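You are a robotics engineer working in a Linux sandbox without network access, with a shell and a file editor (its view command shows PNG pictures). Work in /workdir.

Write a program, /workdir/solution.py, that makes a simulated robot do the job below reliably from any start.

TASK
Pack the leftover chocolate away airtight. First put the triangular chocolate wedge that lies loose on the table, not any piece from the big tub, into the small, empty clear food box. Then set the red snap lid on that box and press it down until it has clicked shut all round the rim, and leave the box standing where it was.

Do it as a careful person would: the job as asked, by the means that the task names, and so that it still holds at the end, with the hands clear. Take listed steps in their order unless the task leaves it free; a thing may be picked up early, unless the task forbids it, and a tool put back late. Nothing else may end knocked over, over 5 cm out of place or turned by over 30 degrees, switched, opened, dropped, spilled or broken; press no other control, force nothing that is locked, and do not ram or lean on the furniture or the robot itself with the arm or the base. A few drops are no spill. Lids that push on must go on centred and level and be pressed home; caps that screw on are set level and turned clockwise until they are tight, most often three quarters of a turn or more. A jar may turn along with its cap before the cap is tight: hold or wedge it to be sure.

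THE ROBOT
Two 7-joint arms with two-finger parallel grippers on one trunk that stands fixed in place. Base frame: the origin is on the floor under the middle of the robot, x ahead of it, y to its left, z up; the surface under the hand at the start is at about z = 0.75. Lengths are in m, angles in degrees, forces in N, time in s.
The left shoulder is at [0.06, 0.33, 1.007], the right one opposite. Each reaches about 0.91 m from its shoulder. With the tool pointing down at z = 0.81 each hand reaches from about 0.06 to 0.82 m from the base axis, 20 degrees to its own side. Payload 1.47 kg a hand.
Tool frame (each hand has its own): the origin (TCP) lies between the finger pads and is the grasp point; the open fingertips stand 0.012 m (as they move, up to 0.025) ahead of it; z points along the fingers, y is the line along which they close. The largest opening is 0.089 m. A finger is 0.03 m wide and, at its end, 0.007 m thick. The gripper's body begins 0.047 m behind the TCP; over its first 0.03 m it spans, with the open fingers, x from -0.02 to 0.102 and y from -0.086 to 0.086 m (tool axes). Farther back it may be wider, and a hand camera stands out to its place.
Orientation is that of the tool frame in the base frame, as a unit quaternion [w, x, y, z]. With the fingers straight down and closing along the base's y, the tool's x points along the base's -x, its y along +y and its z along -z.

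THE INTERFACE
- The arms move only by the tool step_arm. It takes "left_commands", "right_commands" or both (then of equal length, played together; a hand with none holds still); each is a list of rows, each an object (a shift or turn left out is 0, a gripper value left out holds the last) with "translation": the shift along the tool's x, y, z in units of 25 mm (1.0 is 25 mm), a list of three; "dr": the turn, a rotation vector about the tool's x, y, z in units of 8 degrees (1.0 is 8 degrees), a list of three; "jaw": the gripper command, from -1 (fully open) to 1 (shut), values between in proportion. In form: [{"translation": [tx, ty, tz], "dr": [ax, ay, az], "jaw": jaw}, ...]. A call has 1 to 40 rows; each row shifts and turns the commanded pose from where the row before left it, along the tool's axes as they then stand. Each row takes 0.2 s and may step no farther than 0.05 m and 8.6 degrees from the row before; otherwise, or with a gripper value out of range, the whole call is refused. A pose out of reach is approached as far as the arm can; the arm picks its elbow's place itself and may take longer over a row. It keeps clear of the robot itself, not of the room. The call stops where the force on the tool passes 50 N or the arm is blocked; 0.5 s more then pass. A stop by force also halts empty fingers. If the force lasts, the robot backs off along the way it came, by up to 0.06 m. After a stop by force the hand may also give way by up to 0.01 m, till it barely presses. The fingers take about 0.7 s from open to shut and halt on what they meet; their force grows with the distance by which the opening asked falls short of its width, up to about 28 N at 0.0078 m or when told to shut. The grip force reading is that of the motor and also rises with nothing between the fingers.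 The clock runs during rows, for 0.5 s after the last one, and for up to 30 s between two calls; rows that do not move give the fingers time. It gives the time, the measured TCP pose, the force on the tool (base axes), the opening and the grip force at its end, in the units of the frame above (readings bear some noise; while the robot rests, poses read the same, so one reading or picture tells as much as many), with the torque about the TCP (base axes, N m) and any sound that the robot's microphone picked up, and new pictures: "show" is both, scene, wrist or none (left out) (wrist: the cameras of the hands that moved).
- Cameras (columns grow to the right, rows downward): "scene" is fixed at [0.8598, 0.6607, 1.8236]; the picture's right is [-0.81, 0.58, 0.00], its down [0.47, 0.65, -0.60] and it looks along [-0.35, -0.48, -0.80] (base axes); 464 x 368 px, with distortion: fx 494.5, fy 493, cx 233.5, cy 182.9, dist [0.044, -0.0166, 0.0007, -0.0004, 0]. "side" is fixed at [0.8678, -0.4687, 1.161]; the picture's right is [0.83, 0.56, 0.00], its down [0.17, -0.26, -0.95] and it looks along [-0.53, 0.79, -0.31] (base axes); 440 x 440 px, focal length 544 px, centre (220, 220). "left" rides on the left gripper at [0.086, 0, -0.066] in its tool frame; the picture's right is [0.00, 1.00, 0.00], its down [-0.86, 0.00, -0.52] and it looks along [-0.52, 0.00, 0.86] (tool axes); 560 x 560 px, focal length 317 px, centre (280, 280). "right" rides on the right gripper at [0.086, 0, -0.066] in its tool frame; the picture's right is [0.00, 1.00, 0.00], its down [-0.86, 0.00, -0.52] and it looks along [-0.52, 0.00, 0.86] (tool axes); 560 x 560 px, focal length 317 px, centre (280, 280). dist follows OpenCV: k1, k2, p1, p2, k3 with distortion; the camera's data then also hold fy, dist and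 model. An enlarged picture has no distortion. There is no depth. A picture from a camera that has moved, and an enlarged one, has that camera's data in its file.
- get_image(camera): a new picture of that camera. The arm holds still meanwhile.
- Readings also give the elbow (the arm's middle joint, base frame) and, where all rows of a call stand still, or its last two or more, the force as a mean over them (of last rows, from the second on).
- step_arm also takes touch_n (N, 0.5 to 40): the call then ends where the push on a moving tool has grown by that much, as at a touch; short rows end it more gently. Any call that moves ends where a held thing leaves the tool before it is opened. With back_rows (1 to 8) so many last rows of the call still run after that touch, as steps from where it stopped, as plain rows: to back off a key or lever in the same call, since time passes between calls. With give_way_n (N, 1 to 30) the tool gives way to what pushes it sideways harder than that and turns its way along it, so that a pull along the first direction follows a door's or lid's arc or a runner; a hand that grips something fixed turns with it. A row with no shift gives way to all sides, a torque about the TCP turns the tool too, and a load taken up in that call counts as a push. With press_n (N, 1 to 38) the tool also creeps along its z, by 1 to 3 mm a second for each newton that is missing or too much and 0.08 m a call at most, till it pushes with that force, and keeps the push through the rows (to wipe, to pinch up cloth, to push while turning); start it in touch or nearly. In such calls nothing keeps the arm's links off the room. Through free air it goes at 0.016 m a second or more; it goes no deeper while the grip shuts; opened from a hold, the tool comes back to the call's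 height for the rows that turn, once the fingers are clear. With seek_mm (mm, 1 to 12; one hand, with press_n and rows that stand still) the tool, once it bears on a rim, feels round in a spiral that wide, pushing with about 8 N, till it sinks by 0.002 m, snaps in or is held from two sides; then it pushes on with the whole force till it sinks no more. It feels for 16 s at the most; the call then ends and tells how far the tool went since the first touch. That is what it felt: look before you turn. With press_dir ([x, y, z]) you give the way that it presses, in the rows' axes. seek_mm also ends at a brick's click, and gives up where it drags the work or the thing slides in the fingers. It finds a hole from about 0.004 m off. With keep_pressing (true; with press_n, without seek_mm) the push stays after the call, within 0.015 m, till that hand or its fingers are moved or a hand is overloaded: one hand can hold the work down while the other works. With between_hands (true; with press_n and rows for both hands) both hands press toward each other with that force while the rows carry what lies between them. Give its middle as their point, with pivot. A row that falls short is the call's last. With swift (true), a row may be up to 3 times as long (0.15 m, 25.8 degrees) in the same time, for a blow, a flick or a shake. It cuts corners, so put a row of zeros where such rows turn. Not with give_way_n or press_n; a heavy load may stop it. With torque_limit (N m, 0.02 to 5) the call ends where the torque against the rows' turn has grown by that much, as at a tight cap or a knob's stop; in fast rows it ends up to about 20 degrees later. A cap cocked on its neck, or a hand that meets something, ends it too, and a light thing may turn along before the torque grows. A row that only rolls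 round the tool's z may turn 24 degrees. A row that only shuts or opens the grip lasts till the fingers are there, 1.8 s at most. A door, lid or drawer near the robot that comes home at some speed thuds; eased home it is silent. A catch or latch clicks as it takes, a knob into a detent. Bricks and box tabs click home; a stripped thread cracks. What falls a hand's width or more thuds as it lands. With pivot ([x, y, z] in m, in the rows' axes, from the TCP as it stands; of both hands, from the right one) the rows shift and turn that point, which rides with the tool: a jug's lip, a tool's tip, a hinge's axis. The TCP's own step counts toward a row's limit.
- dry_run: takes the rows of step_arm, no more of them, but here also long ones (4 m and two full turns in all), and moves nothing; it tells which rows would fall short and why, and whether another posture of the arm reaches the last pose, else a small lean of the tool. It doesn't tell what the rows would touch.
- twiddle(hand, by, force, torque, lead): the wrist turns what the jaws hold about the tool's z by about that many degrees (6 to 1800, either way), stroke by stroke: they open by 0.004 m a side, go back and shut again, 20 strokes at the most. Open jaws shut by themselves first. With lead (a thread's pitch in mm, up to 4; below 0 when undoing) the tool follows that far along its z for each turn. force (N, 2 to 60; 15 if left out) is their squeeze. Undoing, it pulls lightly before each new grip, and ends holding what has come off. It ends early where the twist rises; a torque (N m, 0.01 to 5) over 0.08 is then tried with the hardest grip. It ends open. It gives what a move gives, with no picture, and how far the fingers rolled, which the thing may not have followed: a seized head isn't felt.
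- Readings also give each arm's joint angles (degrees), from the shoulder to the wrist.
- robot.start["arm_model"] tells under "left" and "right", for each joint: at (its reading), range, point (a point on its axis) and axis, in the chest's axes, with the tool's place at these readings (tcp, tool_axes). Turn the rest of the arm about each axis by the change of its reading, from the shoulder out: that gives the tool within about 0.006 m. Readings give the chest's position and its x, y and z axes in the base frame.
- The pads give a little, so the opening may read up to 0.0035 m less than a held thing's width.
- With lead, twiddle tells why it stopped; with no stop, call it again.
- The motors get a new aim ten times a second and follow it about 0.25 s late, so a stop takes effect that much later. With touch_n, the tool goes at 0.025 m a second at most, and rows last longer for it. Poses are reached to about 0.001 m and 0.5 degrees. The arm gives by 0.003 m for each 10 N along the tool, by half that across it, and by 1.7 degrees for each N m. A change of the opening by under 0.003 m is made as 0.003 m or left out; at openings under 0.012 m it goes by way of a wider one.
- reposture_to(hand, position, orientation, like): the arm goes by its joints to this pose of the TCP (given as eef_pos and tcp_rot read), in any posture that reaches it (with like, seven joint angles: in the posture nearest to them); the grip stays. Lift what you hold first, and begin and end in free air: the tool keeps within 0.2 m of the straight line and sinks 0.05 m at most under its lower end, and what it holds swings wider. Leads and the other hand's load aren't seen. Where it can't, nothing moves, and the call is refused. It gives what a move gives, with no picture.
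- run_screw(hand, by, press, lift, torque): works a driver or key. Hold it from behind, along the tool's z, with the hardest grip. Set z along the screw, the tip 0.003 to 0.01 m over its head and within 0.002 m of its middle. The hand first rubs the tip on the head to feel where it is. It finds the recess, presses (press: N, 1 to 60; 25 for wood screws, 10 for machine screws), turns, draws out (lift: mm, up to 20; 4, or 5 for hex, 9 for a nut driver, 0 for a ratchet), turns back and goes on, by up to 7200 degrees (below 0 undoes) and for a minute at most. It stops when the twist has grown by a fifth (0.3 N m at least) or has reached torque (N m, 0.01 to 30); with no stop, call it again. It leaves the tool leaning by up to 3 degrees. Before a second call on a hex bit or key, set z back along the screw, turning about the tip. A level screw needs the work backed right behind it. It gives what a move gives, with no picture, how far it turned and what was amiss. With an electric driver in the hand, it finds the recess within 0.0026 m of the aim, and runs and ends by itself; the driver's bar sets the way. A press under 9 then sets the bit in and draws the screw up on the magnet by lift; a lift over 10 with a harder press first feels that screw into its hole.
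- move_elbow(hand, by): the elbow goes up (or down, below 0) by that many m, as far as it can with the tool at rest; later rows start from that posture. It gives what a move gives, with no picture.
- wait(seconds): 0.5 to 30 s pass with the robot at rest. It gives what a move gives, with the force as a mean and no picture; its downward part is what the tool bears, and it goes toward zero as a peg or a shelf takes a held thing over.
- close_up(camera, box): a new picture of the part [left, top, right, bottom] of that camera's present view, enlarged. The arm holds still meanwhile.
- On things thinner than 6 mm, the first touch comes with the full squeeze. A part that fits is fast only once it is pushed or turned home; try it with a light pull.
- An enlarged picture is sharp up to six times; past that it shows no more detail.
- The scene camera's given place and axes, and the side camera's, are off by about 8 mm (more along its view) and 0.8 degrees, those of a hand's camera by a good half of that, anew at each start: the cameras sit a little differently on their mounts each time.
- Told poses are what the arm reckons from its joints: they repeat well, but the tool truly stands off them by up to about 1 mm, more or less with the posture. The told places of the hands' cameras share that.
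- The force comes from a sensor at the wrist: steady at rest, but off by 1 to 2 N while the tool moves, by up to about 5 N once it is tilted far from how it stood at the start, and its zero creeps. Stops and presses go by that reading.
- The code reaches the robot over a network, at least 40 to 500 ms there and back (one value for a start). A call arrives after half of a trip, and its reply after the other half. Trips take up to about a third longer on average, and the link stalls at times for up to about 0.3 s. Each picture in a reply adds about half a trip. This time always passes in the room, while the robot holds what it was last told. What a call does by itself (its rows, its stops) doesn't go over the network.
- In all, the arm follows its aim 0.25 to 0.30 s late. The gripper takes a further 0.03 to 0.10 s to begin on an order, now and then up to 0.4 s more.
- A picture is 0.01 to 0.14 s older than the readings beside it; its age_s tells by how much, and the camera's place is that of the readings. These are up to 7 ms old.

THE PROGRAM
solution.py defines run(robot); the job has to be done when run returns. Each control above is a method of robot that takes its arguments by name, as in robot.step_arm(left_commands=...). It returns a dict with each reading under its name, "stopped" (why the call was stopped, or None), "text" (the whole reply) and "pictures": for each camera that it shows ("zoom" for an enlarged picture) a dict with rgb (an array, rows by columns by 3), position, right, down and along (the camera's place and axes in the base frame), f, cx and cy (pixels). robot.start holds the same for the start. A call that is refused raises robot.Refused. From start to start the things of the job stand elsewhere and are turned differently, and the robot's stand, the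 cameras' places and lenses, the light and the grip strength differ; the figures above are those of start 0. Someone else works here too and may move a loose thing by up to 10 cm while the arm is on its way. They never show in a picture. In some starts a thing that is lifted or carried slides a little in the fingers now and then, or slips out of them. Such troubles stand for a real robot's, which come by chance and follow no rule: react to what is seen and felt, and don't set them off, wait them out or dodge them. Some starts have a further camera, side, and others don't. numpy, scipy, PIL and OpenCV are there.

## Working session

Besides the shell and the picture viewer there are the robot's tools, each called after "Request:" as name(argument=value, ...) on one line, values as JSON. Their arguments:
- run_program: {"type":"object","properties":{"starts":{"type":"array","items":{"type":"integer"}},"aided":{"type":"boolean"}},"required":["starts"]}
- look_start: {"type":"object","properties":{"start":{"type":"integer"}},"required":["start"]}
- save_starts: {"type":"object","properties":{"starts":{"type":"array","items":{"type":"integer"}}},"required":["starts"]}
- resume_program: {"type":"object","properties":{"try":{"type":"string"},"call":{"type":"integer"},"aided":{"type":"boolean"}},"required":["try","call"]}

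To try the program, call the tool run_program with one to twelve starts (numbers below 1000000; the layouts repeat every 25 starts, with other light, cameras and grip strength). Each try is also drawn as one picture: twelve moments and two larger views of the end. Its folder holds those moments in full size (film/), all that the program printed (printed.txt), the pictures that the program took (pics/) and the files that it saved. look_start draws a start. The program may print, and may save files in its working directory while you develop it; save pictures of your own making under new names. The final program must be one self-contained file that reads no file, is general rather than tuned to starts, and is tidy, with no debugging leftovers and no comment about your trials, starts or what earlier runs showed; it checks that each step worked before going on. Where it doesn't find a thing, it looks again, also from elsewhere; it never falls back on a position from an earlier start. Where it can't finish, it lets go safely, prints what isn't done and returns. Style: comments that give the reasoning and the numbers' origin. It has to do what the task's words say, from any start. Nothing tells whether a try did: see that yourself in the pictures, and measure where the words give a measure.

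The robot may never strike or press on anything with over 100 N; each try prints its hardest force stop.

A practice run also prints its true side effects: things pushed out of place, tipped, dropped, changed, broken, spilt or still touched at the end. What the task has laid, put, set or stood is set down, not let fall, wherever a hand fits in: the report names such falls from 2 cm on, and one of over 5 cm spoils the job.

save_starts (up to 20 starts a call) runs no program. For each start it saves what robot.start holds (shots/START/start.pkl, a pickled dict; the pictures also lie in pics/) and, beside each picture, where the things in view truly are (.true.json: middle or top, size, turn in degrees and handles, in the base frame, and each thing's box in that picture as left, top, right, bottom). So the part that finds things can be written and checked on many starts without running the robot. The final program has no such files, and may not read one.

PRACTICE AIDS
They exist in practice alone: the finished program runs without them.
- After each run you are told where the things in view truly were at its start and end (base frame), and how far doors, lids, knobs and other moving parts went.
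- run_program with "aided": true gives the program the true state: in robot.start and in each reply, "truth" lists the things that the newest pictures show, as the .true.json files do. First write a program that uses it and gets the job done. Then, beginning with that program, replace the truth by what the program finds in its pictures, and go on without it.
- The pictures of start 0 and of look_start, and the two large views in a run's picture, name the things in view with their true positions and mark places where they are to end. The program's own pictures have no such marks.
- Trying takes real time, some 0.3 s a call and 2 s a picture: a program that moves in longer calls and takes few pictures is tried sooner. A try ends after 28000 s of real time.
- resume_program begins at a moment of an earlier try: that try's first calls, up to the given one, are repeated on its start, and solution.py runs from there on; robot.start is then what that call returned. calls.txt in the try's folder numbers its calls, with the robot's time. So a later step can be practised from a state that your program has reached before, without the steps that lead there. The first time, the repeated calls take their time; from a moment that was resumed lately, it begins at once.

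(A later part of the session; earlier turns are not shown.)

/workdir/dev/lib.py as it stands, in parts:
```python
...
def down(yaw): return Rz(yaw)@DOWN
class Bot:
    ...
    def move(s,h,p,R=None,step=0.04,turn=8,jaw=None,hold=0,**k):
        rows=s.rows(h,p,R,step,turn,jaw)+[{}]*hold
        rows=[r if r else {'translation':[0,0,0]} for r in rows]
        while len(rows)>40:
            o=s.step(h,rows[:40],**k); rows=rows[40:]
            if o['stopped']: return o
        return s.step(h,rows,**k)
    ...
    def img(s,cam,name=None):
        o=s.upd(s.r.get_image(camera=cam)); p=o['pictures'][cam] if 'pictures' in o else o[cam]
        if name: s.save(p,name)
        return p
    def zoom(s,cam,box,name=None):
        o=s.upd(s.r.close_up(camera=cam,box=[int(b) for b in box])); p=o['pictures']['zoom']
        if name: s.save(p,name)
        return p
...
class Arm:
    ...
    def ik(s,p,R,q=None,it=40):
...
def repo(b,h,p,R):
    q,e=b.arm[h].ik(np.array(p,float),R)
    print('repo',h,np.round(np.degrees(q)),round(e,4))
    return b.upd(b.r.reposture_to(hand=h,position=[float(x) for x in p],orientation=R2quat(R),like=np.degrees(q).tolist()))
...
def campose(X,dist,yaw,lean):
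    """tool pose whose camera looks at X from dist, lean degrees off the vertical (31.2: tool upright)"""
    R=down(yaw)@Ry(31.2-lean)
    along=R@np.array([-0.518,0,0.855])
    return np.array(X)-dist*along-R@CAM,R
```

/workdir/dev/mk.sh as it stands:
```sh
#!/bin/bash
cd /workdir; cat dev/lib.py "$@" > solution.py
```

View /workdir/view/a.png

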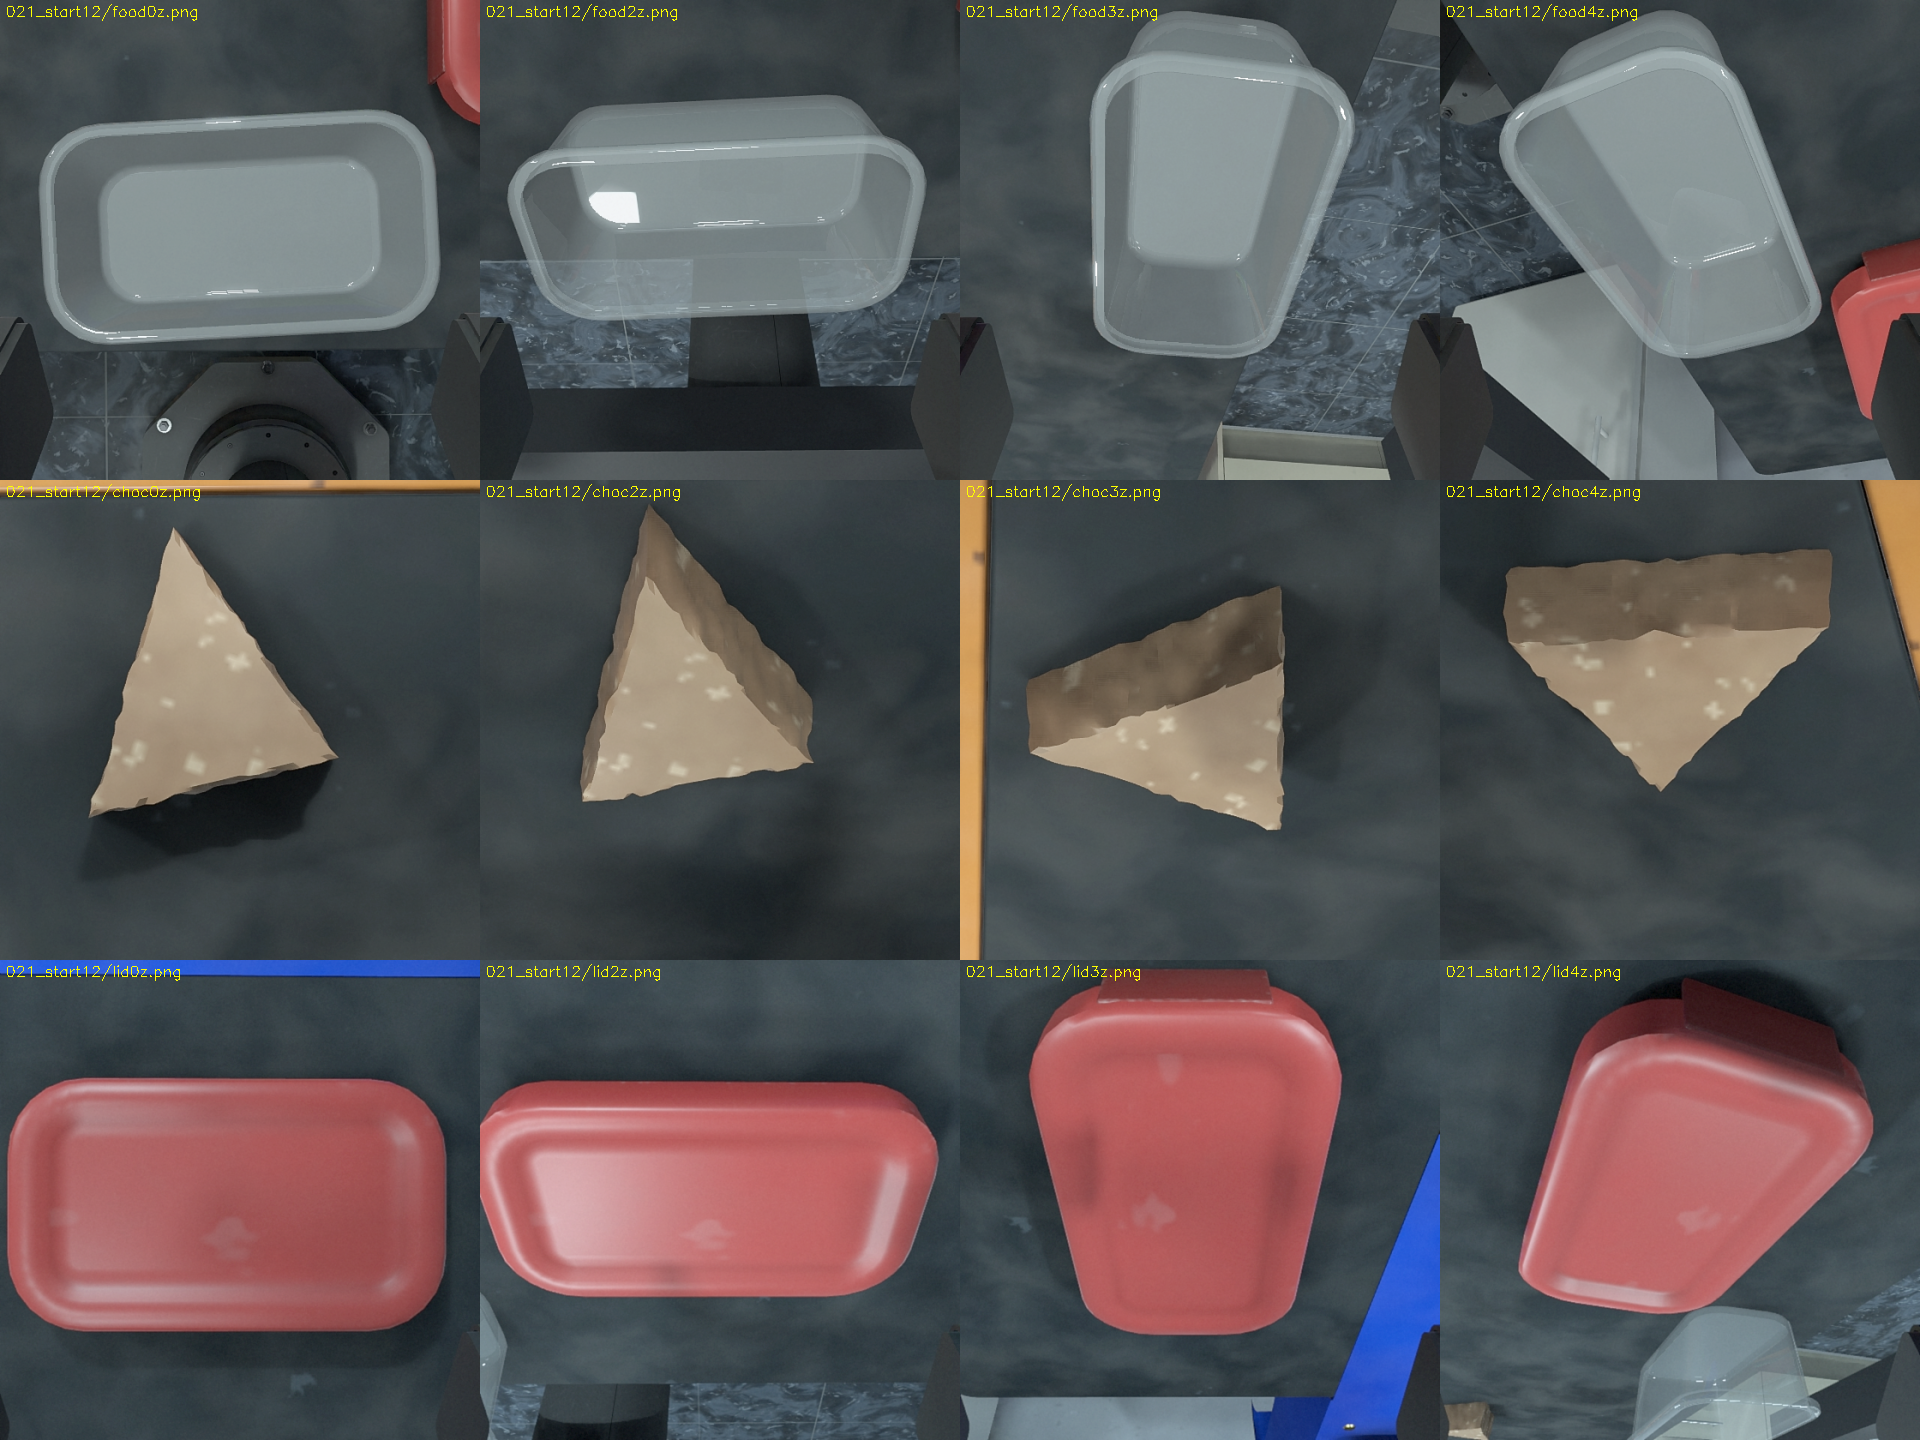

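```bash
cd /workdir; python - <<'E'
import pickle,cv2,numpy as np
ims=[]
d=pickle.load(open(f'shots/12/start.pkl','rb')); print(list(d.keys())); 
for s in (12,0,1,2,3,4):
    d=pickle.load(open(f'shots/{s}/start.pkl','rb')); d=d.get('pictures',d)
    row=[]
    for h in ('left','right'):
        im=d[h]['rgb'][...,::-1][280:560].copy()
        im=(255*(im/255.)**0.6).astype(np.uint8)
        im=cv2.resize(im,None,fx=1.5,fy=1.5)
        cv2.putText(im,f'{s} {h}',(5,16),0,0.5,(0,255,255),1)
        for x in range(0,840,105): cv2.line(im,(x,0),(x,10),(0,255,0))
        row.append(im)
    ims.append(np.hstack(row))
cv2.imwrite('view/a.png',np.vstack(ims[:4]))
print({k:v for k,v in d['left'].items() if k!='rgb'})
E
```

```text
['stopped', 'text', 't', 'left_eef_pos', 'left_tcp_rot', 'left_wrist_force', 'left_torque', 'left_gripper_width', 'left_gripper_force', 'left_joint angles', 'left_elbow', 'right_eef_pos', 'right_tcp_rot', 'right_wrist_force', 'right_torque', 'right_gripper_width', 'right_gripper_force', 'right_joint angles', 'right_elbow', 'chest position', 'chest axes', 'pictures', 'arm_model']
{'position': array([0.315 , 0.2808, 1.1857]), 'right': array([0.0012, 1.    , 0.    ]), 'down': array([ 0.8553, -0.0009,  0.5182]), 'along': array([ 5.182e-01, -6.000e-04, -8.553e-01]), 'f': 317.4, 'cx': 280.0, 'cy': 280.0, 'age_s': 0.093}
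```

View /workdir/view/a.png

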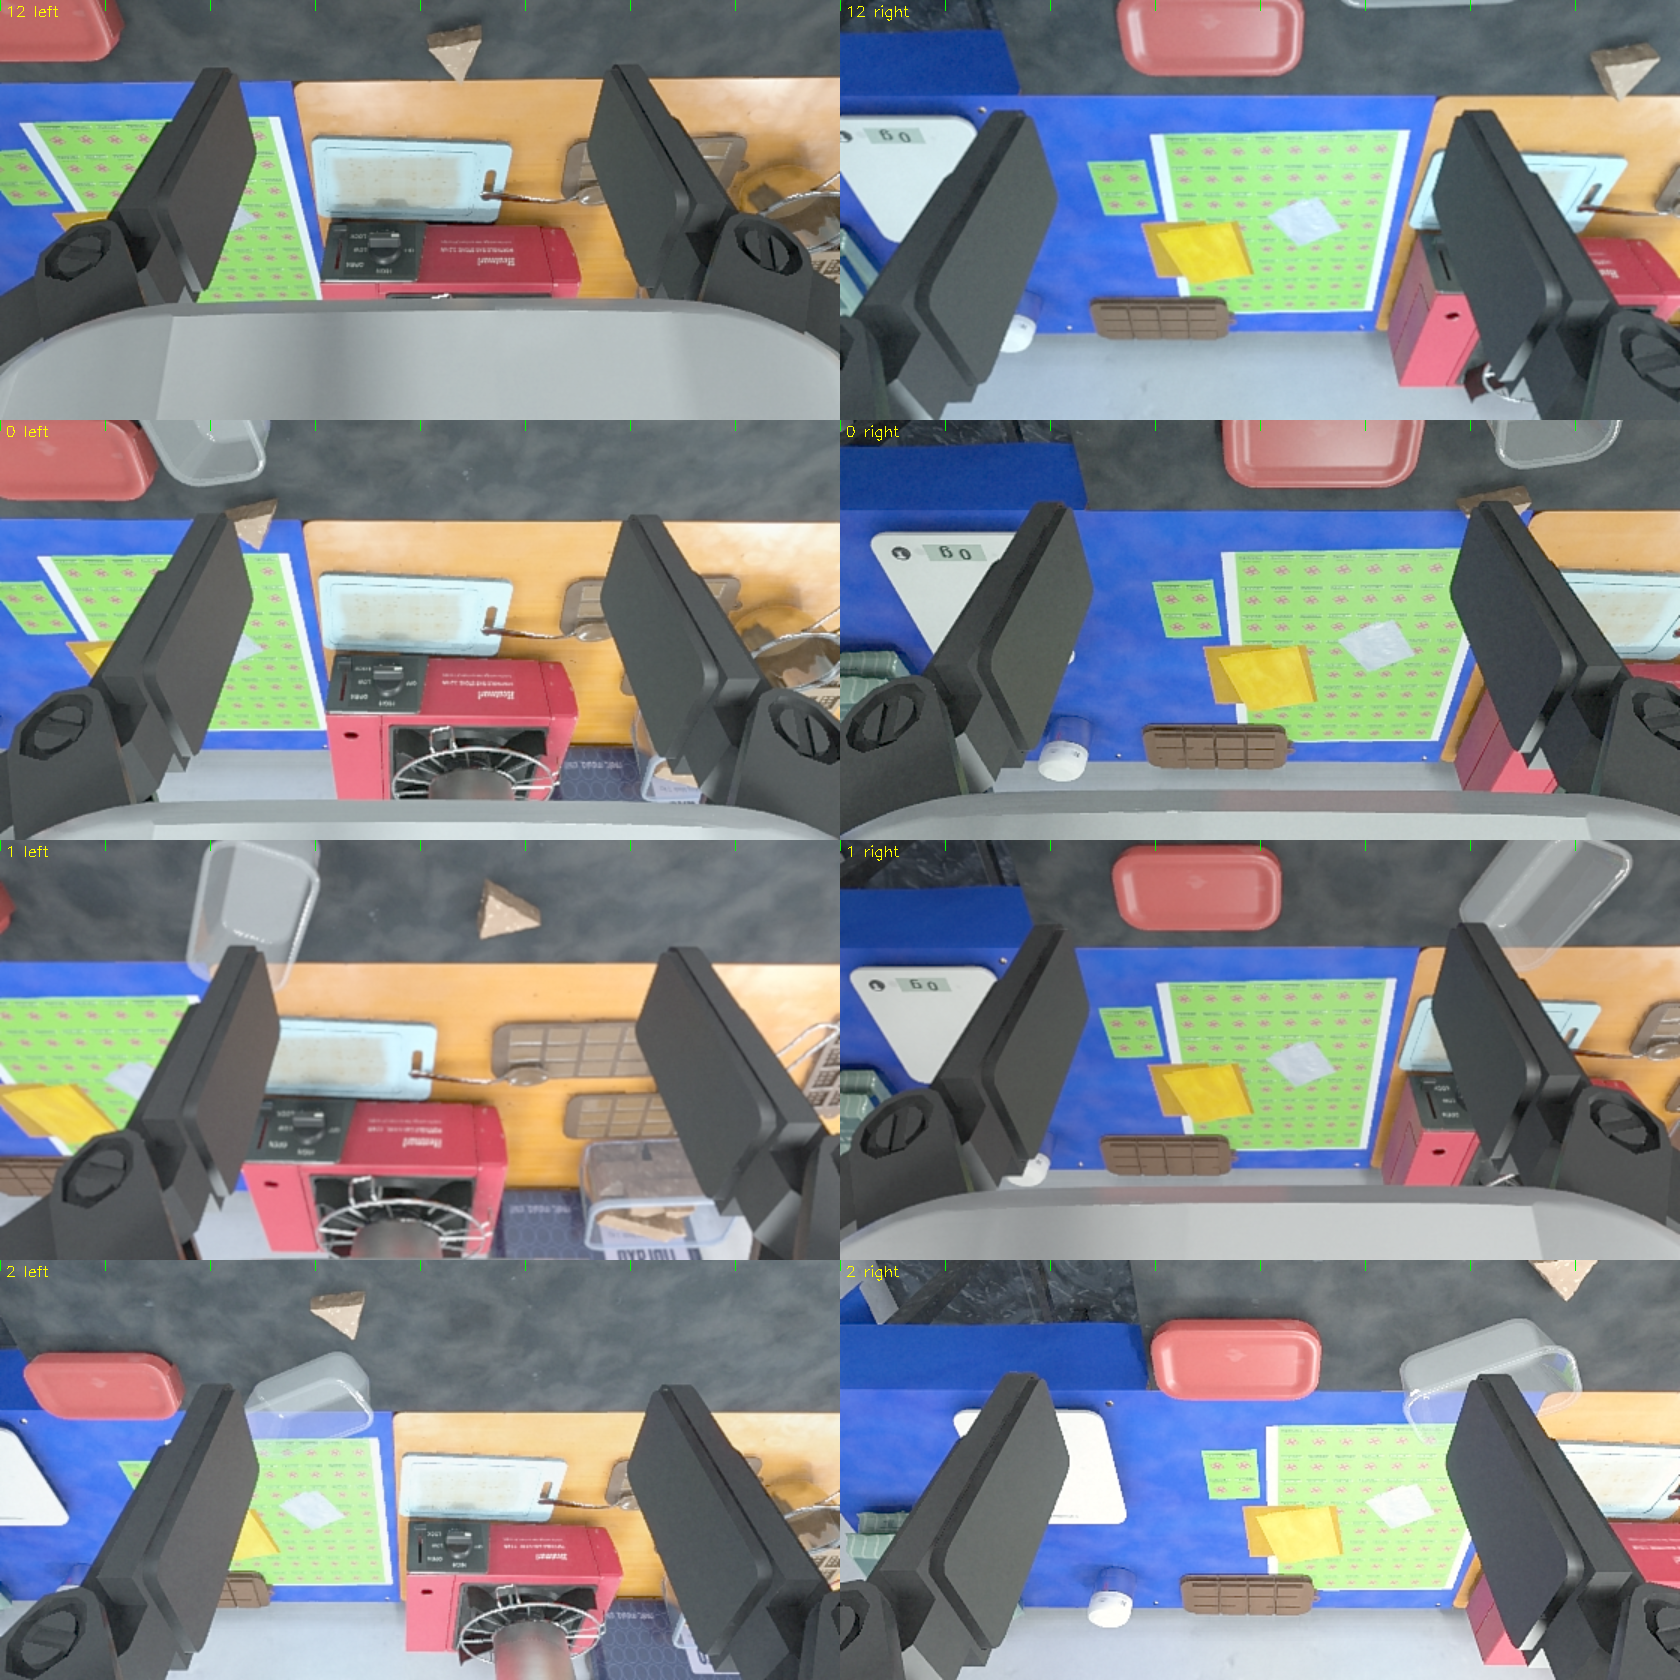

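```bash
cd /workdir; ls runs/021_start12/pics | head; cat runs/021_start12/pics/$(ls runs/021_start12/pics | grep json | sed -n 12p); echo; python - <<'E'
import json,glob,numpy as np,pickle
for s in range(25):
    T={}
    for f in glob.glob(f'shots/{s}/pics/*.true.json'):
        for t in json.load(open(f))['things']: T[t['name']]=t
    d=pickle.load(open(f'shots/{s}/start.pkl','rb'))
    def rr(n):
        c=np.array(T[n]['centre'][:2]); return f"({c[0]:.3f},{c[1]:+.3f}) {T[n]['yaw']:5.0f} L{np.hypot(*(c-[0.06,0.33])):.2f} R{np.hypot(*(c-[0.06,-0.33])):.2f}"
    print(f'{s:2d}','W',rr('chocolate wedge'),'B',rr('food box'),'Lid',rr('lid'),T['chocolate wedge']['size'],T['food box']['size'][0],T['lid']['size'][0],[k for k in T if k not in('lid','food box','chocolate wedge')],d['chest position'][2])
E
```

```text
000_left.json
000_left.png
000_right.json
000_right.png
000_scene.json
000_scene.png
000_side.json
000_side.png
005_left.json
005_left.png
{"position": [0.4781, -0.1066, 0.9506], "right": [-0.9844, -0.1759, -0.0025], "down": [-0.1267, 0.6995, 0.7033], "along": [-0.122, 0.6927, -0.7109], "f": 634.9, "cx": 280.0, "cy": 280.0, "age_s": 0.042}
 0 W (0.698,+0.156)    20 L0.66 R0.80 B (0.519,+0.143)  -170 L0.50 R0.66 Lid (0.600,-0.023)   -90 L0.65 R0.62 [0.053, 0.068, 0.023] 0.162 0.17 [] 1.0069
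 1 W (0.627,+0.454)   -30 L0.58 R0.97 B (0.594,+0.235)   159 L0.54 R0.78 Lid (0.600,-0.104)   -90 L0.69 R0.59 [0.053, 0.068, 0.023] 0.162 0.17 [] 1.007
 2 W (0.568,+0.103)   140 L0.56 R0.67 B (0.699,+0.049)   118 L0.70 R0.74 Lid (0.687,-0.200)   -90 L0.82 R0.64 [0.053, 0.068, 0.023] 0.162 0.17 [] 1.007
 3 W (0.715,+0.282)   116 L0.66 R0.90 B (0.707,-0.056)   -82 L0.75 R0.70 Lid (0.544,-0.200)   -90 L0.72 R0.50 [0.053, 0.068, 0.023] 0.162 0.17 [] 1.0069
 4 W (0.661,+0.259)   143 L0.61 R0.84 B (0.517,+0.192)   -81 L0.48 R0.69 Lid (0.600,-0.086)   -90 L0.68 R0.59 [0.053, 0.068, 0.023] 0.162 0.17 [] 1.007
 5 W (0.697,+0.175)   101 L0.66 R0.81 B (0.516,+0.154)  -151 L0.49 R0.66 Lid (0.600,-0.037)   -90 L0.65 R0.61 [0.053, 0.068, 0.023] 0.162 0.17 [] 1.007
 6 W (0.665,+0.241)   172 L0.61 R0.83 B (0.553,+0.087)   171 L0.55 R0.65 Lid (0.550,-0.174)   -90 L0.70 R0.51 [0.053, 0.068, 0.023] 0.162 0.17 [] 1.007
 7 W (0.677,+0.218)    -1 L0.63 R0.83 B (0.524,+0.045)    93 L0.54 R0.60 Lid (0.495,-0.200)   -90 L0.69 R0.45 [0.053, 0.068, 0.023] 0.162 0.17 [] 1.007
 8 W (0.525,+0.477)   -11 L0.49 R0.93 B (0.734,+0.251)   -82 L0.68 R0.89 Lid (0.650,-0.098)   -90 L0.73 R0.63 [0.053, 0.068, 0.023] 0.162 0.17 [] 1.0071
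 9 W (0.541,+0.339)  -146 L0.48 R0.82 B (0.609,+0.161)   -89 L0.57 R0.74 Lid (0.650,-0.159)   -90 L0.77 R0.61 [0.053, 0.068, 0.023] 0.162 0.17 [] 1.007
10 W (0.627,+0.391)   103 L0.57 R0.92 B (0.639,+0.188)  -109 L0.60 R0.78 Lid (0.600,-0.011)   -90 L0.64 R0.63 [0.053, 0.068, 0.023] 0.162 0.17 [] 1.007
11 W (0.506,+0.294)  -120 L0.45 R0.77 B (0.655,+0.255)    50 L0.60 R0.83 Lid (0.641,-0.150)   -90 L0.75 R0.61 [0.053, 0.068, 0.023] 0.162 0.17 [] 1.0071
12 W (0.603,+0.267)  -103 L0.55 R0.81 B (0.451,+0.043)    92 L0.49 R0.54 Lid (0.550,-0.140)   -90 L0.68 R0.53 [0.053, 0.068, 0.023] 0.162 0.17 [] 1.0071
13 W (0.448,+0.032)   -97 L0.49 R0.53 B (0.460,+0.285)    11 L0.40 R0.73 Lid (0.550,-0.129)   -90 L0.67 R0.53 [0.053, 0.068, 0.023] 0.162 0.17 [] 1.007
14 W (0.631,+0.071)  -144 L0.63 R0.70 B (0.491,+0.033)  -104 L0.52 R0.56 Lid (0.532,-0.200)   -90 L0.71 R0.49 [0.053, 0.068, 0.023] 0.162 0.17 [] 1.0069
15 W (0.551,+0.316)  -168 L0.49 R0.81 B (0.532,+0.214)  -176 L0.49 R0.72 Lid (0.600,-0.037)   -90 L0.65 R0.61 [0.053, 0.068, 0.023] 0.162 0.17 [] 1.0071
16 W (0.765,+0.420)   -65 L0.71 R1.03 B (0.667,+0.127)  -163 L0.64 R0.76 Lid (0.650,-0.102)   -90 L0.73 R0.63 [0.053, 0.068, 0.023] 0.162 0.17 [] 1.0071
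17 W (0.656,+0.554)  -143 L0.64 R1.07 B (0.624,+0.203)  -168 L0.58 R0.78 Lid (0.600,-0.023)   -90 L0.65 R0.62 [0.053, 0.068, 0.023] 0.162 0.17 [] 1.0068
18 W (0.556,-0.022)    44 L0.61 R0.58 B (0.677,+0.092)   100 L0.66 R0.75 Lid (0.537,-0.200)   -90 L0.71 R0.49 [0.053, 0.068, 0.023] 0.162 0.17 [] 1.0068
19 W (0.573,+0.284)    80 L0.52 R0.80 B (0.549,+0.100)  -136 L0.54 R0.65 Lid (0.600,-0.232)   -90 L0.78 R0.55 [0.053, 0.068, 0.023] 0.162 0.17 [] 1.0071
20 W (0.662,+0.242)   -85 L0.61 R0.83 B (0.506,+0.120)    54 L0.49 R0.63 Lid (0.550,-0.134)   -90 L0.67 R0.53 [0.053, 0.068, 0.023] 0.162 0.17 [] 1.0069
21 W (0.620,+0.355)  -177 L0.56 R0.88 B (0.571,+0.185)   120 L0.53 R0.73 Lid (0.600,-0.097)   -90 L0.69 R0.59 [0.053, 0.068, 0.023] 0.162 0.17 [] 1.0069
22 W (0.600,+0.327)   153 L0.54 R0.85 B (0.623,+0.161)   158 L0.59 R0.75 Lid (0.650,-0.096)   -90 L0.73 R0.63 [0.053, 0.068, 0.023] 0.162 0.17 [] 1.007
23 W (0.605,+0.293)   144 L0.55 R0.83 B (0.531,+0.038)   -11 L0.55 R0.60 Lid (0.427,-0.200)   -90 L0.64 R0.39 [0.053, 0.068, 0.023] 0.162 0.17 [] 1.0068
24 W (0.713,+0.294)  -175 L0.65 R0.90 B (0.586,+0.129)  -148 L0.56 R0.70 Lid (0.650,-0.093)   -90 L0.73 R0.64 [0.053, 0.068, 0.023] 0.162 0.17 [] 1.0071
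```

```bash
cd /workdir; python - <<'E'
import pickle,numpy as np
d=pickle.load(open('shots/0/start.pkl','rb'))
print(d['text'])
for h in ('left','right'):
    m=d['arm_model'][h]
    for k,v in m.items(): print(h,k,v)
print({k:v for k,v in d['pictures']['scene'].items() if k!='rgb'})
print({k:v for k,v in d['pictures']['side'].items() if k!='rgb'})
E
cat runs/020_start7/printed.txt | tail -30; cat dev/e13.py
```

```text
t: 0.0
left_eef_pos: [0.4167, 0.3344, 1.0765]
left_tcp_rot: [0.001, 0.0, 1.0, -0.002]
left_wrist_force: [0.0, 0.0, 0.0]
left_torque: [0.0, 0.0, 0.0]
left_gripper_width: 0.0888
left_gripper_force: 0.0
left_joint angles: [-59.5, -35.9, 42.4, 120.9, 23.5, 87.5, 155.9]
left_elbow: [0.0189, 0.1911, 1.2669]
right_eef_pos: [0.458, -0.0723, 1.047]
right_tcp_rot: [0.0, 0.001, 1.0, 0.0]
right_wrist_force: [0.0, 0.0, 0.0]
right_torque: [0.0, 0.0, 0.0]
right_gripper_width: 0.0888
right_gripper_force: 0.1
right_joint angles: [29.0, -1.1, 3.9, 105.0, 0.0, 76.1, -147.0]
right_elbow: [0.099, -0.304, 1.3011]
chest position: [0.0001, -0.0001, 1.0069]
chest axes: [[1.0, -0.0002, 0.0], [0.0002, 1.0, 0.0], [0.0, 0.0, 1.0]]
left at [-59.48, -35.91, 42.36, 120.86, 23.47, 87.51, 155.86]
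left range [[-175.0, 175.0], [-116.0, 118.0], [-175.0, 175.0], [-3.0, 181.0], [-175.0, 175.0], [-95.0, 178.0], [-175.0, 175.0]]
left point [[0.06, 0.33, 0.0], [0.06, 0.33, 0.0], [-0.0273, 0.182, 0.2373], [0.0192, 0.1911, 0.2601], [0.3468, 0.3041, 0.3163], [0.3468, 0.3041, 0.3163], [0.4163, 0.3349, 0.2193]]
left axis [[0.0, 0.0, -1.0], [-0.8614, 0.5079, 0.0], [0.2979, 0.5052, -0.81], [-0.3594, 0.8454, 0.3952], [-0.9119, -0.408, 0.0435], [-0.4085, 0.9128, -0.003], [-0.0011, 0.0027, 1.0]]
left slides [False, False, False, False, False, False, False]
left tcp [0.4165, 0.3345, 0.0695]
left tool_axes [[-1.0, 0.0005, -0.0011], [0.0005, 1.0, -0.0027], [0.0011, -0.0027, -1.0]]
right at [28.99, -1.08, 3.94, 104.99, 0.05, 76.1, -147.03]
right range [[-175.0, 175.0], [-116.0, 118.0], [-175.0, 175.0], [-3.0, 181.0], [-175.0, 175.0], [-95.0, 178.0], [-175.0, 175.0]]
right point [[0.06, -0.33, 0.0], [0.06, -0.33, 0.0], [0.0551, -0.3327, 0.2929], [0.0992, -0.3042, 0.2939], [0.3939, -0.1134, 0.2868], [0.3939, -0.1134, 0.2868], [0.4577, -0.0721, 0.1898]]
right axis [[0.0, 0.0, 1.0], [-0.4846, 0.8747, 0.0], [-0.0166, -0.0092, 0.9998], [-0.5435, 0.8394, -0.0013], [0.815, 0.5273, -0.2404], [-0.5433, 0.8395, -0.0005], [0.0002, -0.0005, -1.0]]
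right slides [False, False, False, False, False, False, False]
right tcp [0.4578, -0.0722, 0.04]
right tool_axes [[-1.0, 0.0011, -0.0002], [0.0011, 1.0, -0.0005], [0.0002, -0.0005, -1.0]]
{'position': array([0.8598, 0.6607, 1.8236]), 'right': array([-0.8132,  0.582 ,  0.    ]), 'down': array([ 0.4675,  0.6532, -0.5957]), 'along': array([-0.3467, -0.4844, -0.8032]), 'f': 494.5, 'cx': 233.5, 'cy': 182.9, 'fy': 493.0, 'dist': array([ 0.044 , -0.0166,  0.0007, -0.0004,  0.    ]), 'model': 'radial', 'age_s': 0.097}
{'position': array([ 0.8678, -0.4687,  1.161 ]), 'right': array([0.8303, 0.5574, 0.    ]), 'down': array([ 0.1737, -0.2588, -0.9502]), 'along': array([-0.5296,  0.7889, -0.3117]), 'f': 544.0, 'cx': 220.0, 'cy': 220.0, 'age_s': 0.113}
play [-0.005, 0] [ 0.6  0.2 -0.1] [0.1 0.4 0. ] rel [-1.0, 0.1, 34.0] tilt 0 0 yaw -87.0 93.0 box [0.525, 0.041]
play [0.0054, 0] [ 0.6 -0.3 -0.5] [-0.   0.5 -0. ] rel [0.0, 0.0, 33.0] tilt 0 0 yaw -87.0 93.0 box [0.525, 0.05]
play [-0.0054, 0] [ 1.2 -0.6  0. ] [0.1 0.4 0. ] rel [-1.0, 0.1, 34.0] tilt 0 0 yaw -87.0 93.0 box [0.526, 0.04]
play [0, 0] [ 1.1 -0.8 -0.7] [-0.   0.5 -0. ] rel [0.0, 0.0, 33.0] tilt 0 0 yaw -87.0 93.0 box [0.526, 0.044]
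[ 0.6 -0.8  0.2] [-0.   0.5 -0. ]
[ 0.7 -0.8  0. ] [-0.   0.5 -0. ]
[ 0.7 -0.9  0. ] [-0.   0.5 -0. ]
[ 0.7 -0.7 -0.1] [-0.   0.5 -0. ]
[ 0.8 -0.8  0. ] [0.1 0.4 0. ]
[ 0.7 -0.8  0.2] [0.1 0.4 0. ]
[ 0.7 -0.9  0. ] [0.1 0.4 0. ]
[ 0.9 -0.9 -0.1] [-0.   0.5 -0. ]
[ 0.7 -0.6  0.2] [-0.   0.5 -0. ]
[ 0.7 -0.6  0. ] [-0.   0.5 -0. ]
[ 0.6 -0.6 -0.1] [-0.   0.5 -0. ]
[ 0.8 -0.8  0.1] [0.1 0.4 0. ]
[ 0.8 -0.5 -0.5] [0.1 0.4 0. ]
[ 0.8 -0.9 -0.4] [-0.   0.5 -0. ]
[ 0.4 -0.8 -0.4] [-0.   0.5 -0. ]
[ 0.7 -0.7  0.2] [-0.   0.5 -0. ]
[ 0.4 -0.7  0.1] [-0.   0.5 -0. ]
[ 0.4 -0.7  0.1] [-0.   0.5 -0. ]
[ 0.4 -0.7  0.1] [-0.   0.5 -0. ]
[ 0.4 -0.7  0.1] [-0.   0.5 -0. ]
[ 0.4 -0.7  0.1] [-0.   0.5 -0. ]
[ 0.4 -1.   0.1] [-0.   0.5 -0. ]
[0.4 0.1 0.1] [-0.   0.5 -0. ]
[ 0.4 -0.4 -0.1] [-0.   0.5 -0. ]
[ 0.4 -0.7 -0.1] [-0.   0.5 -0. ]
[ 0.9 -0.3 -0.1] [0.1 0.4 0. ]
def run(robot):
    b=Bot(robot); h='right'
    b.img('side'); R=b.R(h); p0=b.pos(h)
    byaw=b.truth['food box']['yaw']
    def rel():
        b.img(h); L=b.truth['lid']; B=b.truth['food box']
        return 'rel',np.round(1000*Rz(-byaw)@(np.array(L['centre'])-B['centre']),1).tolist(),'tilt',L['tilt'],B['tilt'],'yaw',L['yaw'],B['yaw'],'box',B['centre'][:2]
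    C=np.zeros(3)
    def go(d,step=0.001):
        nonlocal C
        d=np.array(d,float); n=max(1,int(np.ceil(np.linalg.norm(d-C)/step)))
        o=b.step(h,[{'translation':(R.T@(d-C)/n/0.025).tolist()}]*n); C=d; snd(o)
        return np.round(1000*(b.pos(h)-p0-C),1), np.round(Rot.from_matrix(b.R(h)@R.T).as_rotvec(degrees=True),1)
    for d in ([0,0.005],[0,-0.005],[0,0.0054],[0,-0.0054],[0,0],[0.005,0],[-0.005,0],[0.0054,0],[-0.0054,0],[0,0]):
        print('play',d,*go(Rz(byaw)@[d[0],d[1],0]),*rel())
    go([0,0,0.03],0.003)
    for k in range(10): print(*go([0,0,0.03+0.001*k]))
    for k in range(6): print(*go([0.01*(k%2),0,0.04],0.01))
    for k in range(4): print(*go([0.01,0,0.04],0.01))
    for k in range(6): print(*go([0.01,0.0003*k,0.04],0.01))
```

```bash
cd /workdir; cat > dev/e15.py <<'E'
def look(b,h,X,d,yaw,lean,name,r=None):
    p,R=campose(X,d,yaw,lean)
    q,e=b.arm[h].ik(p,R)
    if e>0.002 or p[2]<0.85: print('skip',name,p); return
    try: repo(b,h,p+[0,0,0.04],R)
    except b.r.Refused as x: print(name,x); return
    b.move(h,p,R,hold=2)
    if r: b.zoom(h,[280-r,280-r,280+r,280+r],name)
    else: b.img(h,name)
    b.move(h,p+[0,0,0.04],R)
def run(robot):
    b=Bot(robot); T=dict(b.truth)
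    for h,o in (('left','right'),('right','left')):
        repo(b,o,[0.35,-0.5 if o=='right' else 0.5,1.05],down(180))
        for name,z in (('food box',0.8),('lid',0.77),('chocolate wedge',0.765)):
            if name[0]=='c' and h=='right': continue
            X=np.array(T[name]['centre']); X[2]=z
            for i,(d,yaw,lean) in enumerate(((0.2,180,5),(0.36,180,15),(0.2,100,40),(0.34,-100,40),(0.22,-100,25),(0.3,110,20))):
                look(b,h,X,d,yaw,lean,f'{h}_{name[:3]}{i}',int(min(280,317*(0.06 if name[0]=='c' else 0.115)/d)))
E
dev/mk.sh dev/e15.py
```

```text
(no output)
```

Request:
run_program(starts=[12,20], aided=true)

```text
start 12: the program ran to its end; ended at 175 s after 114 calls; force stops 0; side effects: none; picture: runs/022_start12/film.png
truly, at the start (base frame, m): chocolate wedge middle [0.603, 0.267, 0.761], turned -103.0 degrees; food box middle [0.451, 0.043, 0.78], turned 92.0 degrees; lid middle [0.55, -0.14, 0.768], turned -90.0 degrees
truly, at the end (base frame, m): chocolate wedge middle [0.603, 0.267, 0.761], turned -103.0 degrees; food box middle [0.451, 0.043, 0.78], turned 92.0 degrees; lid middle [0.55, -0.14, 0.768], turned -90.0 degrees; label strip middle [0.802, -0.262, 0.751], its own corners [[0.75, -0.231, 0.75], [0.754, -0.299, 0.75], [0.854, -0.293, 0.75], [0.85, -0.226, 0.75]], 100% lying open; foil wrapper middle [0.868, -0.027, 0.751], its own corners [[0.819, -0.019, 0.751], [0.847, -0.072, 0.751], [0.917, -0.035, 0.75], [0.889, 0.018, 0.751]], 100% lying open; foil wrapper middle [0.871, -0.033, 0.751], its own corners [[0.821, -0.037, 0.751], [0.86, -0.082, 0.751], [0.921, -0.03, 0.751], [0.881, 0.016, 0.751]], 100% lying open; foil wrapper middle [0.874, -0.035, 0.751], its own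 corners [[0.824, -0.033, 0.751], [0.858, -0.082, 0.751], [0.924, -0.038, 0.751], [0.89, 0.012, 0.751]], 100% lying open; label sheet middle [0.903, -0.066, 0.75], its own corners [[0.701, 0.078, 0.75], [0.707, -0.219, 0.751], [1.105, -0.211, 0.75], [1.099, 0.086, 0.75]], 100% lying open
truly, parts that move: kitchen scale tare button slides from 0 (shut) to 2 (open) mm: -0 at the start, -0 to -0 on the way, -0 at the end; cartridge lever slides from 0 (shut) to 34 (open) mm: 34 at the start, 34 to 34 on the way, 34 at the end; gas knob turns from 0 (shut) to 170 (open) degrees: 0 at the start, 0 to 0 on the way, 0 at the end; cartridge cover turns from 0 (shut) to 100 (open) degrees: -0 at the start, -0 to -0 on the way, -0 at the end
repo right [-30. -28.  -0. 130.   0.  78. -30.] 0.0
repo left [ 44. -11.  -0. 140. -32.  36.  67.] 0.0
repo left [ 39.  -5.  -0. 104. -11.  68.  42.] 0.0
repo left [ 41.  14.  -0. 103.  -6.  70. -36.] 0.0
repo left [ 17.  -8.   0. 113.   9.  74.  95.] 0.0
repo left [ 37.   4.  -0. 112.  -6.  67. 120.] 0.0
repo left [ 36.  -1.   0. 109.   7.  63. -37.] 0.0
repo left [ 51.  28.  -0.  94. -29.  44.  70.] 0.0
repo left [ 46.  45.  -0.  38. -12.  85.  46.] 0.0
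skip left_lid2 [ 0.55580963 -0.17294806  0.87107143]
repo left [ 31.  26.   0.  74.   8.  76. 109.] 0.0
repo left [ 45.  51.  -0.  47.  -5.  86. 125.] 0.0
repo left [ 43.  45.   0.  48.   5.  77. -27.] 0.0
repo left [  7.   0.  -0. 138. -11.  16.  17.] 0.0
repo left [ 7.  6. -0. 99. -2. 59.  8.] 0.0
repo left [ 13.  22.  -0.  98.  -9.  64. -63.] 0.0
repo left [-9. 20.  0. 83.  8. 80. 69.] 0.0
repo left [  7.  16.  -0. 103.  -7.  61.  91.] 0.0
repo left [  6.  12.   0.  97.  11.  66. -68.] 0.0
repo left [-30. -28.  -0. 130.  -0.  78. -30.] 0.0
repo right [ 52.   1.  -0. 126. -32.  41.  75.] 0.0
repo right [ 46.   7.  -0.  90. -12.  71.  49.] 0.0
repo right [ 38.   8.   0. 112.   9.  55. 113.] 0.0
skip right_foo3 [0.47243427 0.1645598  1.00826783]
repo right [ 43.  12.   0. 104.   4.  59. -39.] 0.0
repo right [ 45.  14.  -0.  87. -10.  84. 117.] 0.0
repo right [ 24.  -3.  -0. 139. -28.  22.  48.] 0.0
repo right [ 22.   2.  -0. 102.  -7.  61.  25.] 0.0
repo right [ 14.  12.   0. 112.  11.  56.  88.] 0.0
repo right [ 34.  32.  -0.  64.  -6.  90. -46.] 0.0
repo right [ 21.  11.   0. 109.   6.  56. -63.] 0.0
repo right [ 23.  10.  -0.  99. -12.  73.  96.] 0.0

start 20: the program ran to its end; ended at 167 s after 114 calls; force stops 0; side effects: none; picture: runs/022_start20/film.png
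truly, at the start (base frame, m): chocolate wedge middle [0.662, 0.242, 0.761], turned -85.0 degrees; food box middle [0.506, 0.12, 0.78], turned 54.0 degrees; lid middle [0.55, -0.134, 0.768], turned -90.0 degrees
truly, at the end (base frame, m): chocolate wedge middle [0.662, 0.242, 0.761], turned -85.0 degrees; food box middle [0.506, 0.12, 0.78], turned 54.0 degrees; lid middle [0.55, -0.134, 0.768], turned -90.0 degrees; label strip middle [0.802, -0.262, 0.751], its own corners [[0.75, -0.231, 0.75], [0.754, -0.299, 0.75], [0.854, -0.293, 0.75], [0.85, -0.226, 0.75]], 100% lying open; foil wrapper middle [0.868, -0.027, 0.751], its own corners [[0.819, -0.019, 0.751], [0.847, -0.072, 0.751], [0.917, -0.035, 0.75], [0.889, 0.018, 0.751]], 100% lying open; foil wrapper middle [0.871, -0.033, 0.751], its own corners [[0.821, -0.037, 0.751], [0.86, -0.082, 0.751], [0.921, -0.03, 0.751], [0.881, 0.016, 0.751]], 100% lying open; foil wrapper middle [0.874, -0.035, 0.751], its own corners [[0.824, -0.033, 0.751], [0.858, -0.082, 0.751], [0.924, -0.038, 0.751], [0.89, 0.012, 0.751]], 100% lying open; label sheet middle [0.903, -0.066, 0.75], its own corners [[0.701, 0.078, 0.75], [0.707, -0.219, 0.751], [1.105, -0.211, 0.75], [1.099, 0.086, 0.75]], 100% lying open
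truly, parts that move: cartridge lever slides from 0 (shut) to 34 (open) mm: 34 at the start, 34 to 34 on the way, 34 at the end; gas knob turns from 0 (shut) to 170 (open) degrees: 0 at the start, 0 to 0 on the way, 0 at the end; cartridge cover turns from 0 (shut) to 100 (open) degrees: -0 at the start, -0 to -0 on the way, -0 at the end
repo right [-30. -28.  -0. 130.   0.  78. -30.] 0.0
repo left [ 30. -12.  -0. 142. -27.  29.  51.] 0.0
repo left [ 27.  -4.  -0. 104.  -8.  66.  29.] 0.0
repo left [ 31.  14.  -0. 103.  -7.  69. -46.] 0.0
repo left [  7.  -1.   0. 104.   9.  77.  84.] 0.0
repo left [ 26.   5.  -0. 111.  -7.  66. 109.] 0.0
repo left [ 24.   1.   0. 106.   9.  65. -49.] 0.0
repo left [ 50.  27.  -0.  96. -30.  44.  70.] 0.0
repo left [ 46.  43.  -0.  43. -12.  83.  46.] 0.0
skip left_lid2 [ 0.55580963 -0.16694806  0.87107143]
repo left [ 31.  26.   0.  75.   8.  76. 109.] 0.0
repo left [ 44.  49.  -0.  50.  -5.  85. 125.] 0.0
repo left [ 43.  43.   0.  51.   5.  76. -28.] 0.0
repo left [  9.  11.  -0. 124. -12.  19.  19.] 0.0
repo left [ 9. 19. -0. 81. -3. 64. 10.] 0.0
repo left [ 14.  35.  -0.  77.  -8.  71. -63.] 0.0
repo left [-6. 34.  0. 61.  8. 87. 73.] 0.0
repo left [ 9. 29. -0. 84. -7. 67. 92.] 0.0
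repo left [  7.  26.   0.  78.  10.  71. -66.] 0.0
repo left [-30. -28.  -0. 130.  -0.  78. -30.] 0.0
repo right [ 53.  18.  -0. 104. -30.  45.  72.] 0.0
repo right [ 48.  30.  -0.  58. -12.  81.  48.] 0.0
repo right [ 40.  26.   0.  88.   9.  62. 116.] 0.0
skip right_foo3 [0.52743427 0.2415598  1.00826783]
repo right [ 45.  32.   0.  76.   4.  68. -36.] 0.0
repo right [ 47.  39.  -0.  49. -10.  97. 116.] 0.0
repo right [ 24.  -2.  -0. 138. -28.  23.  49.] 0.0
repo right [ 23.   3.  -0. 101.  -7.  61.  26.] 0.0
repo right [ 15.  12.   0. 111.  11.  56.  89.] 0.0
repo right [ 34.  33.  -0.  62.  -6.  91. -45.] 0.0
repo right [ 21.  12.   0. 109.   6.  56. -62.] 0.0
repo right [ 23.  10.  -0.  98. -12.  73.  97.] 0.0
```

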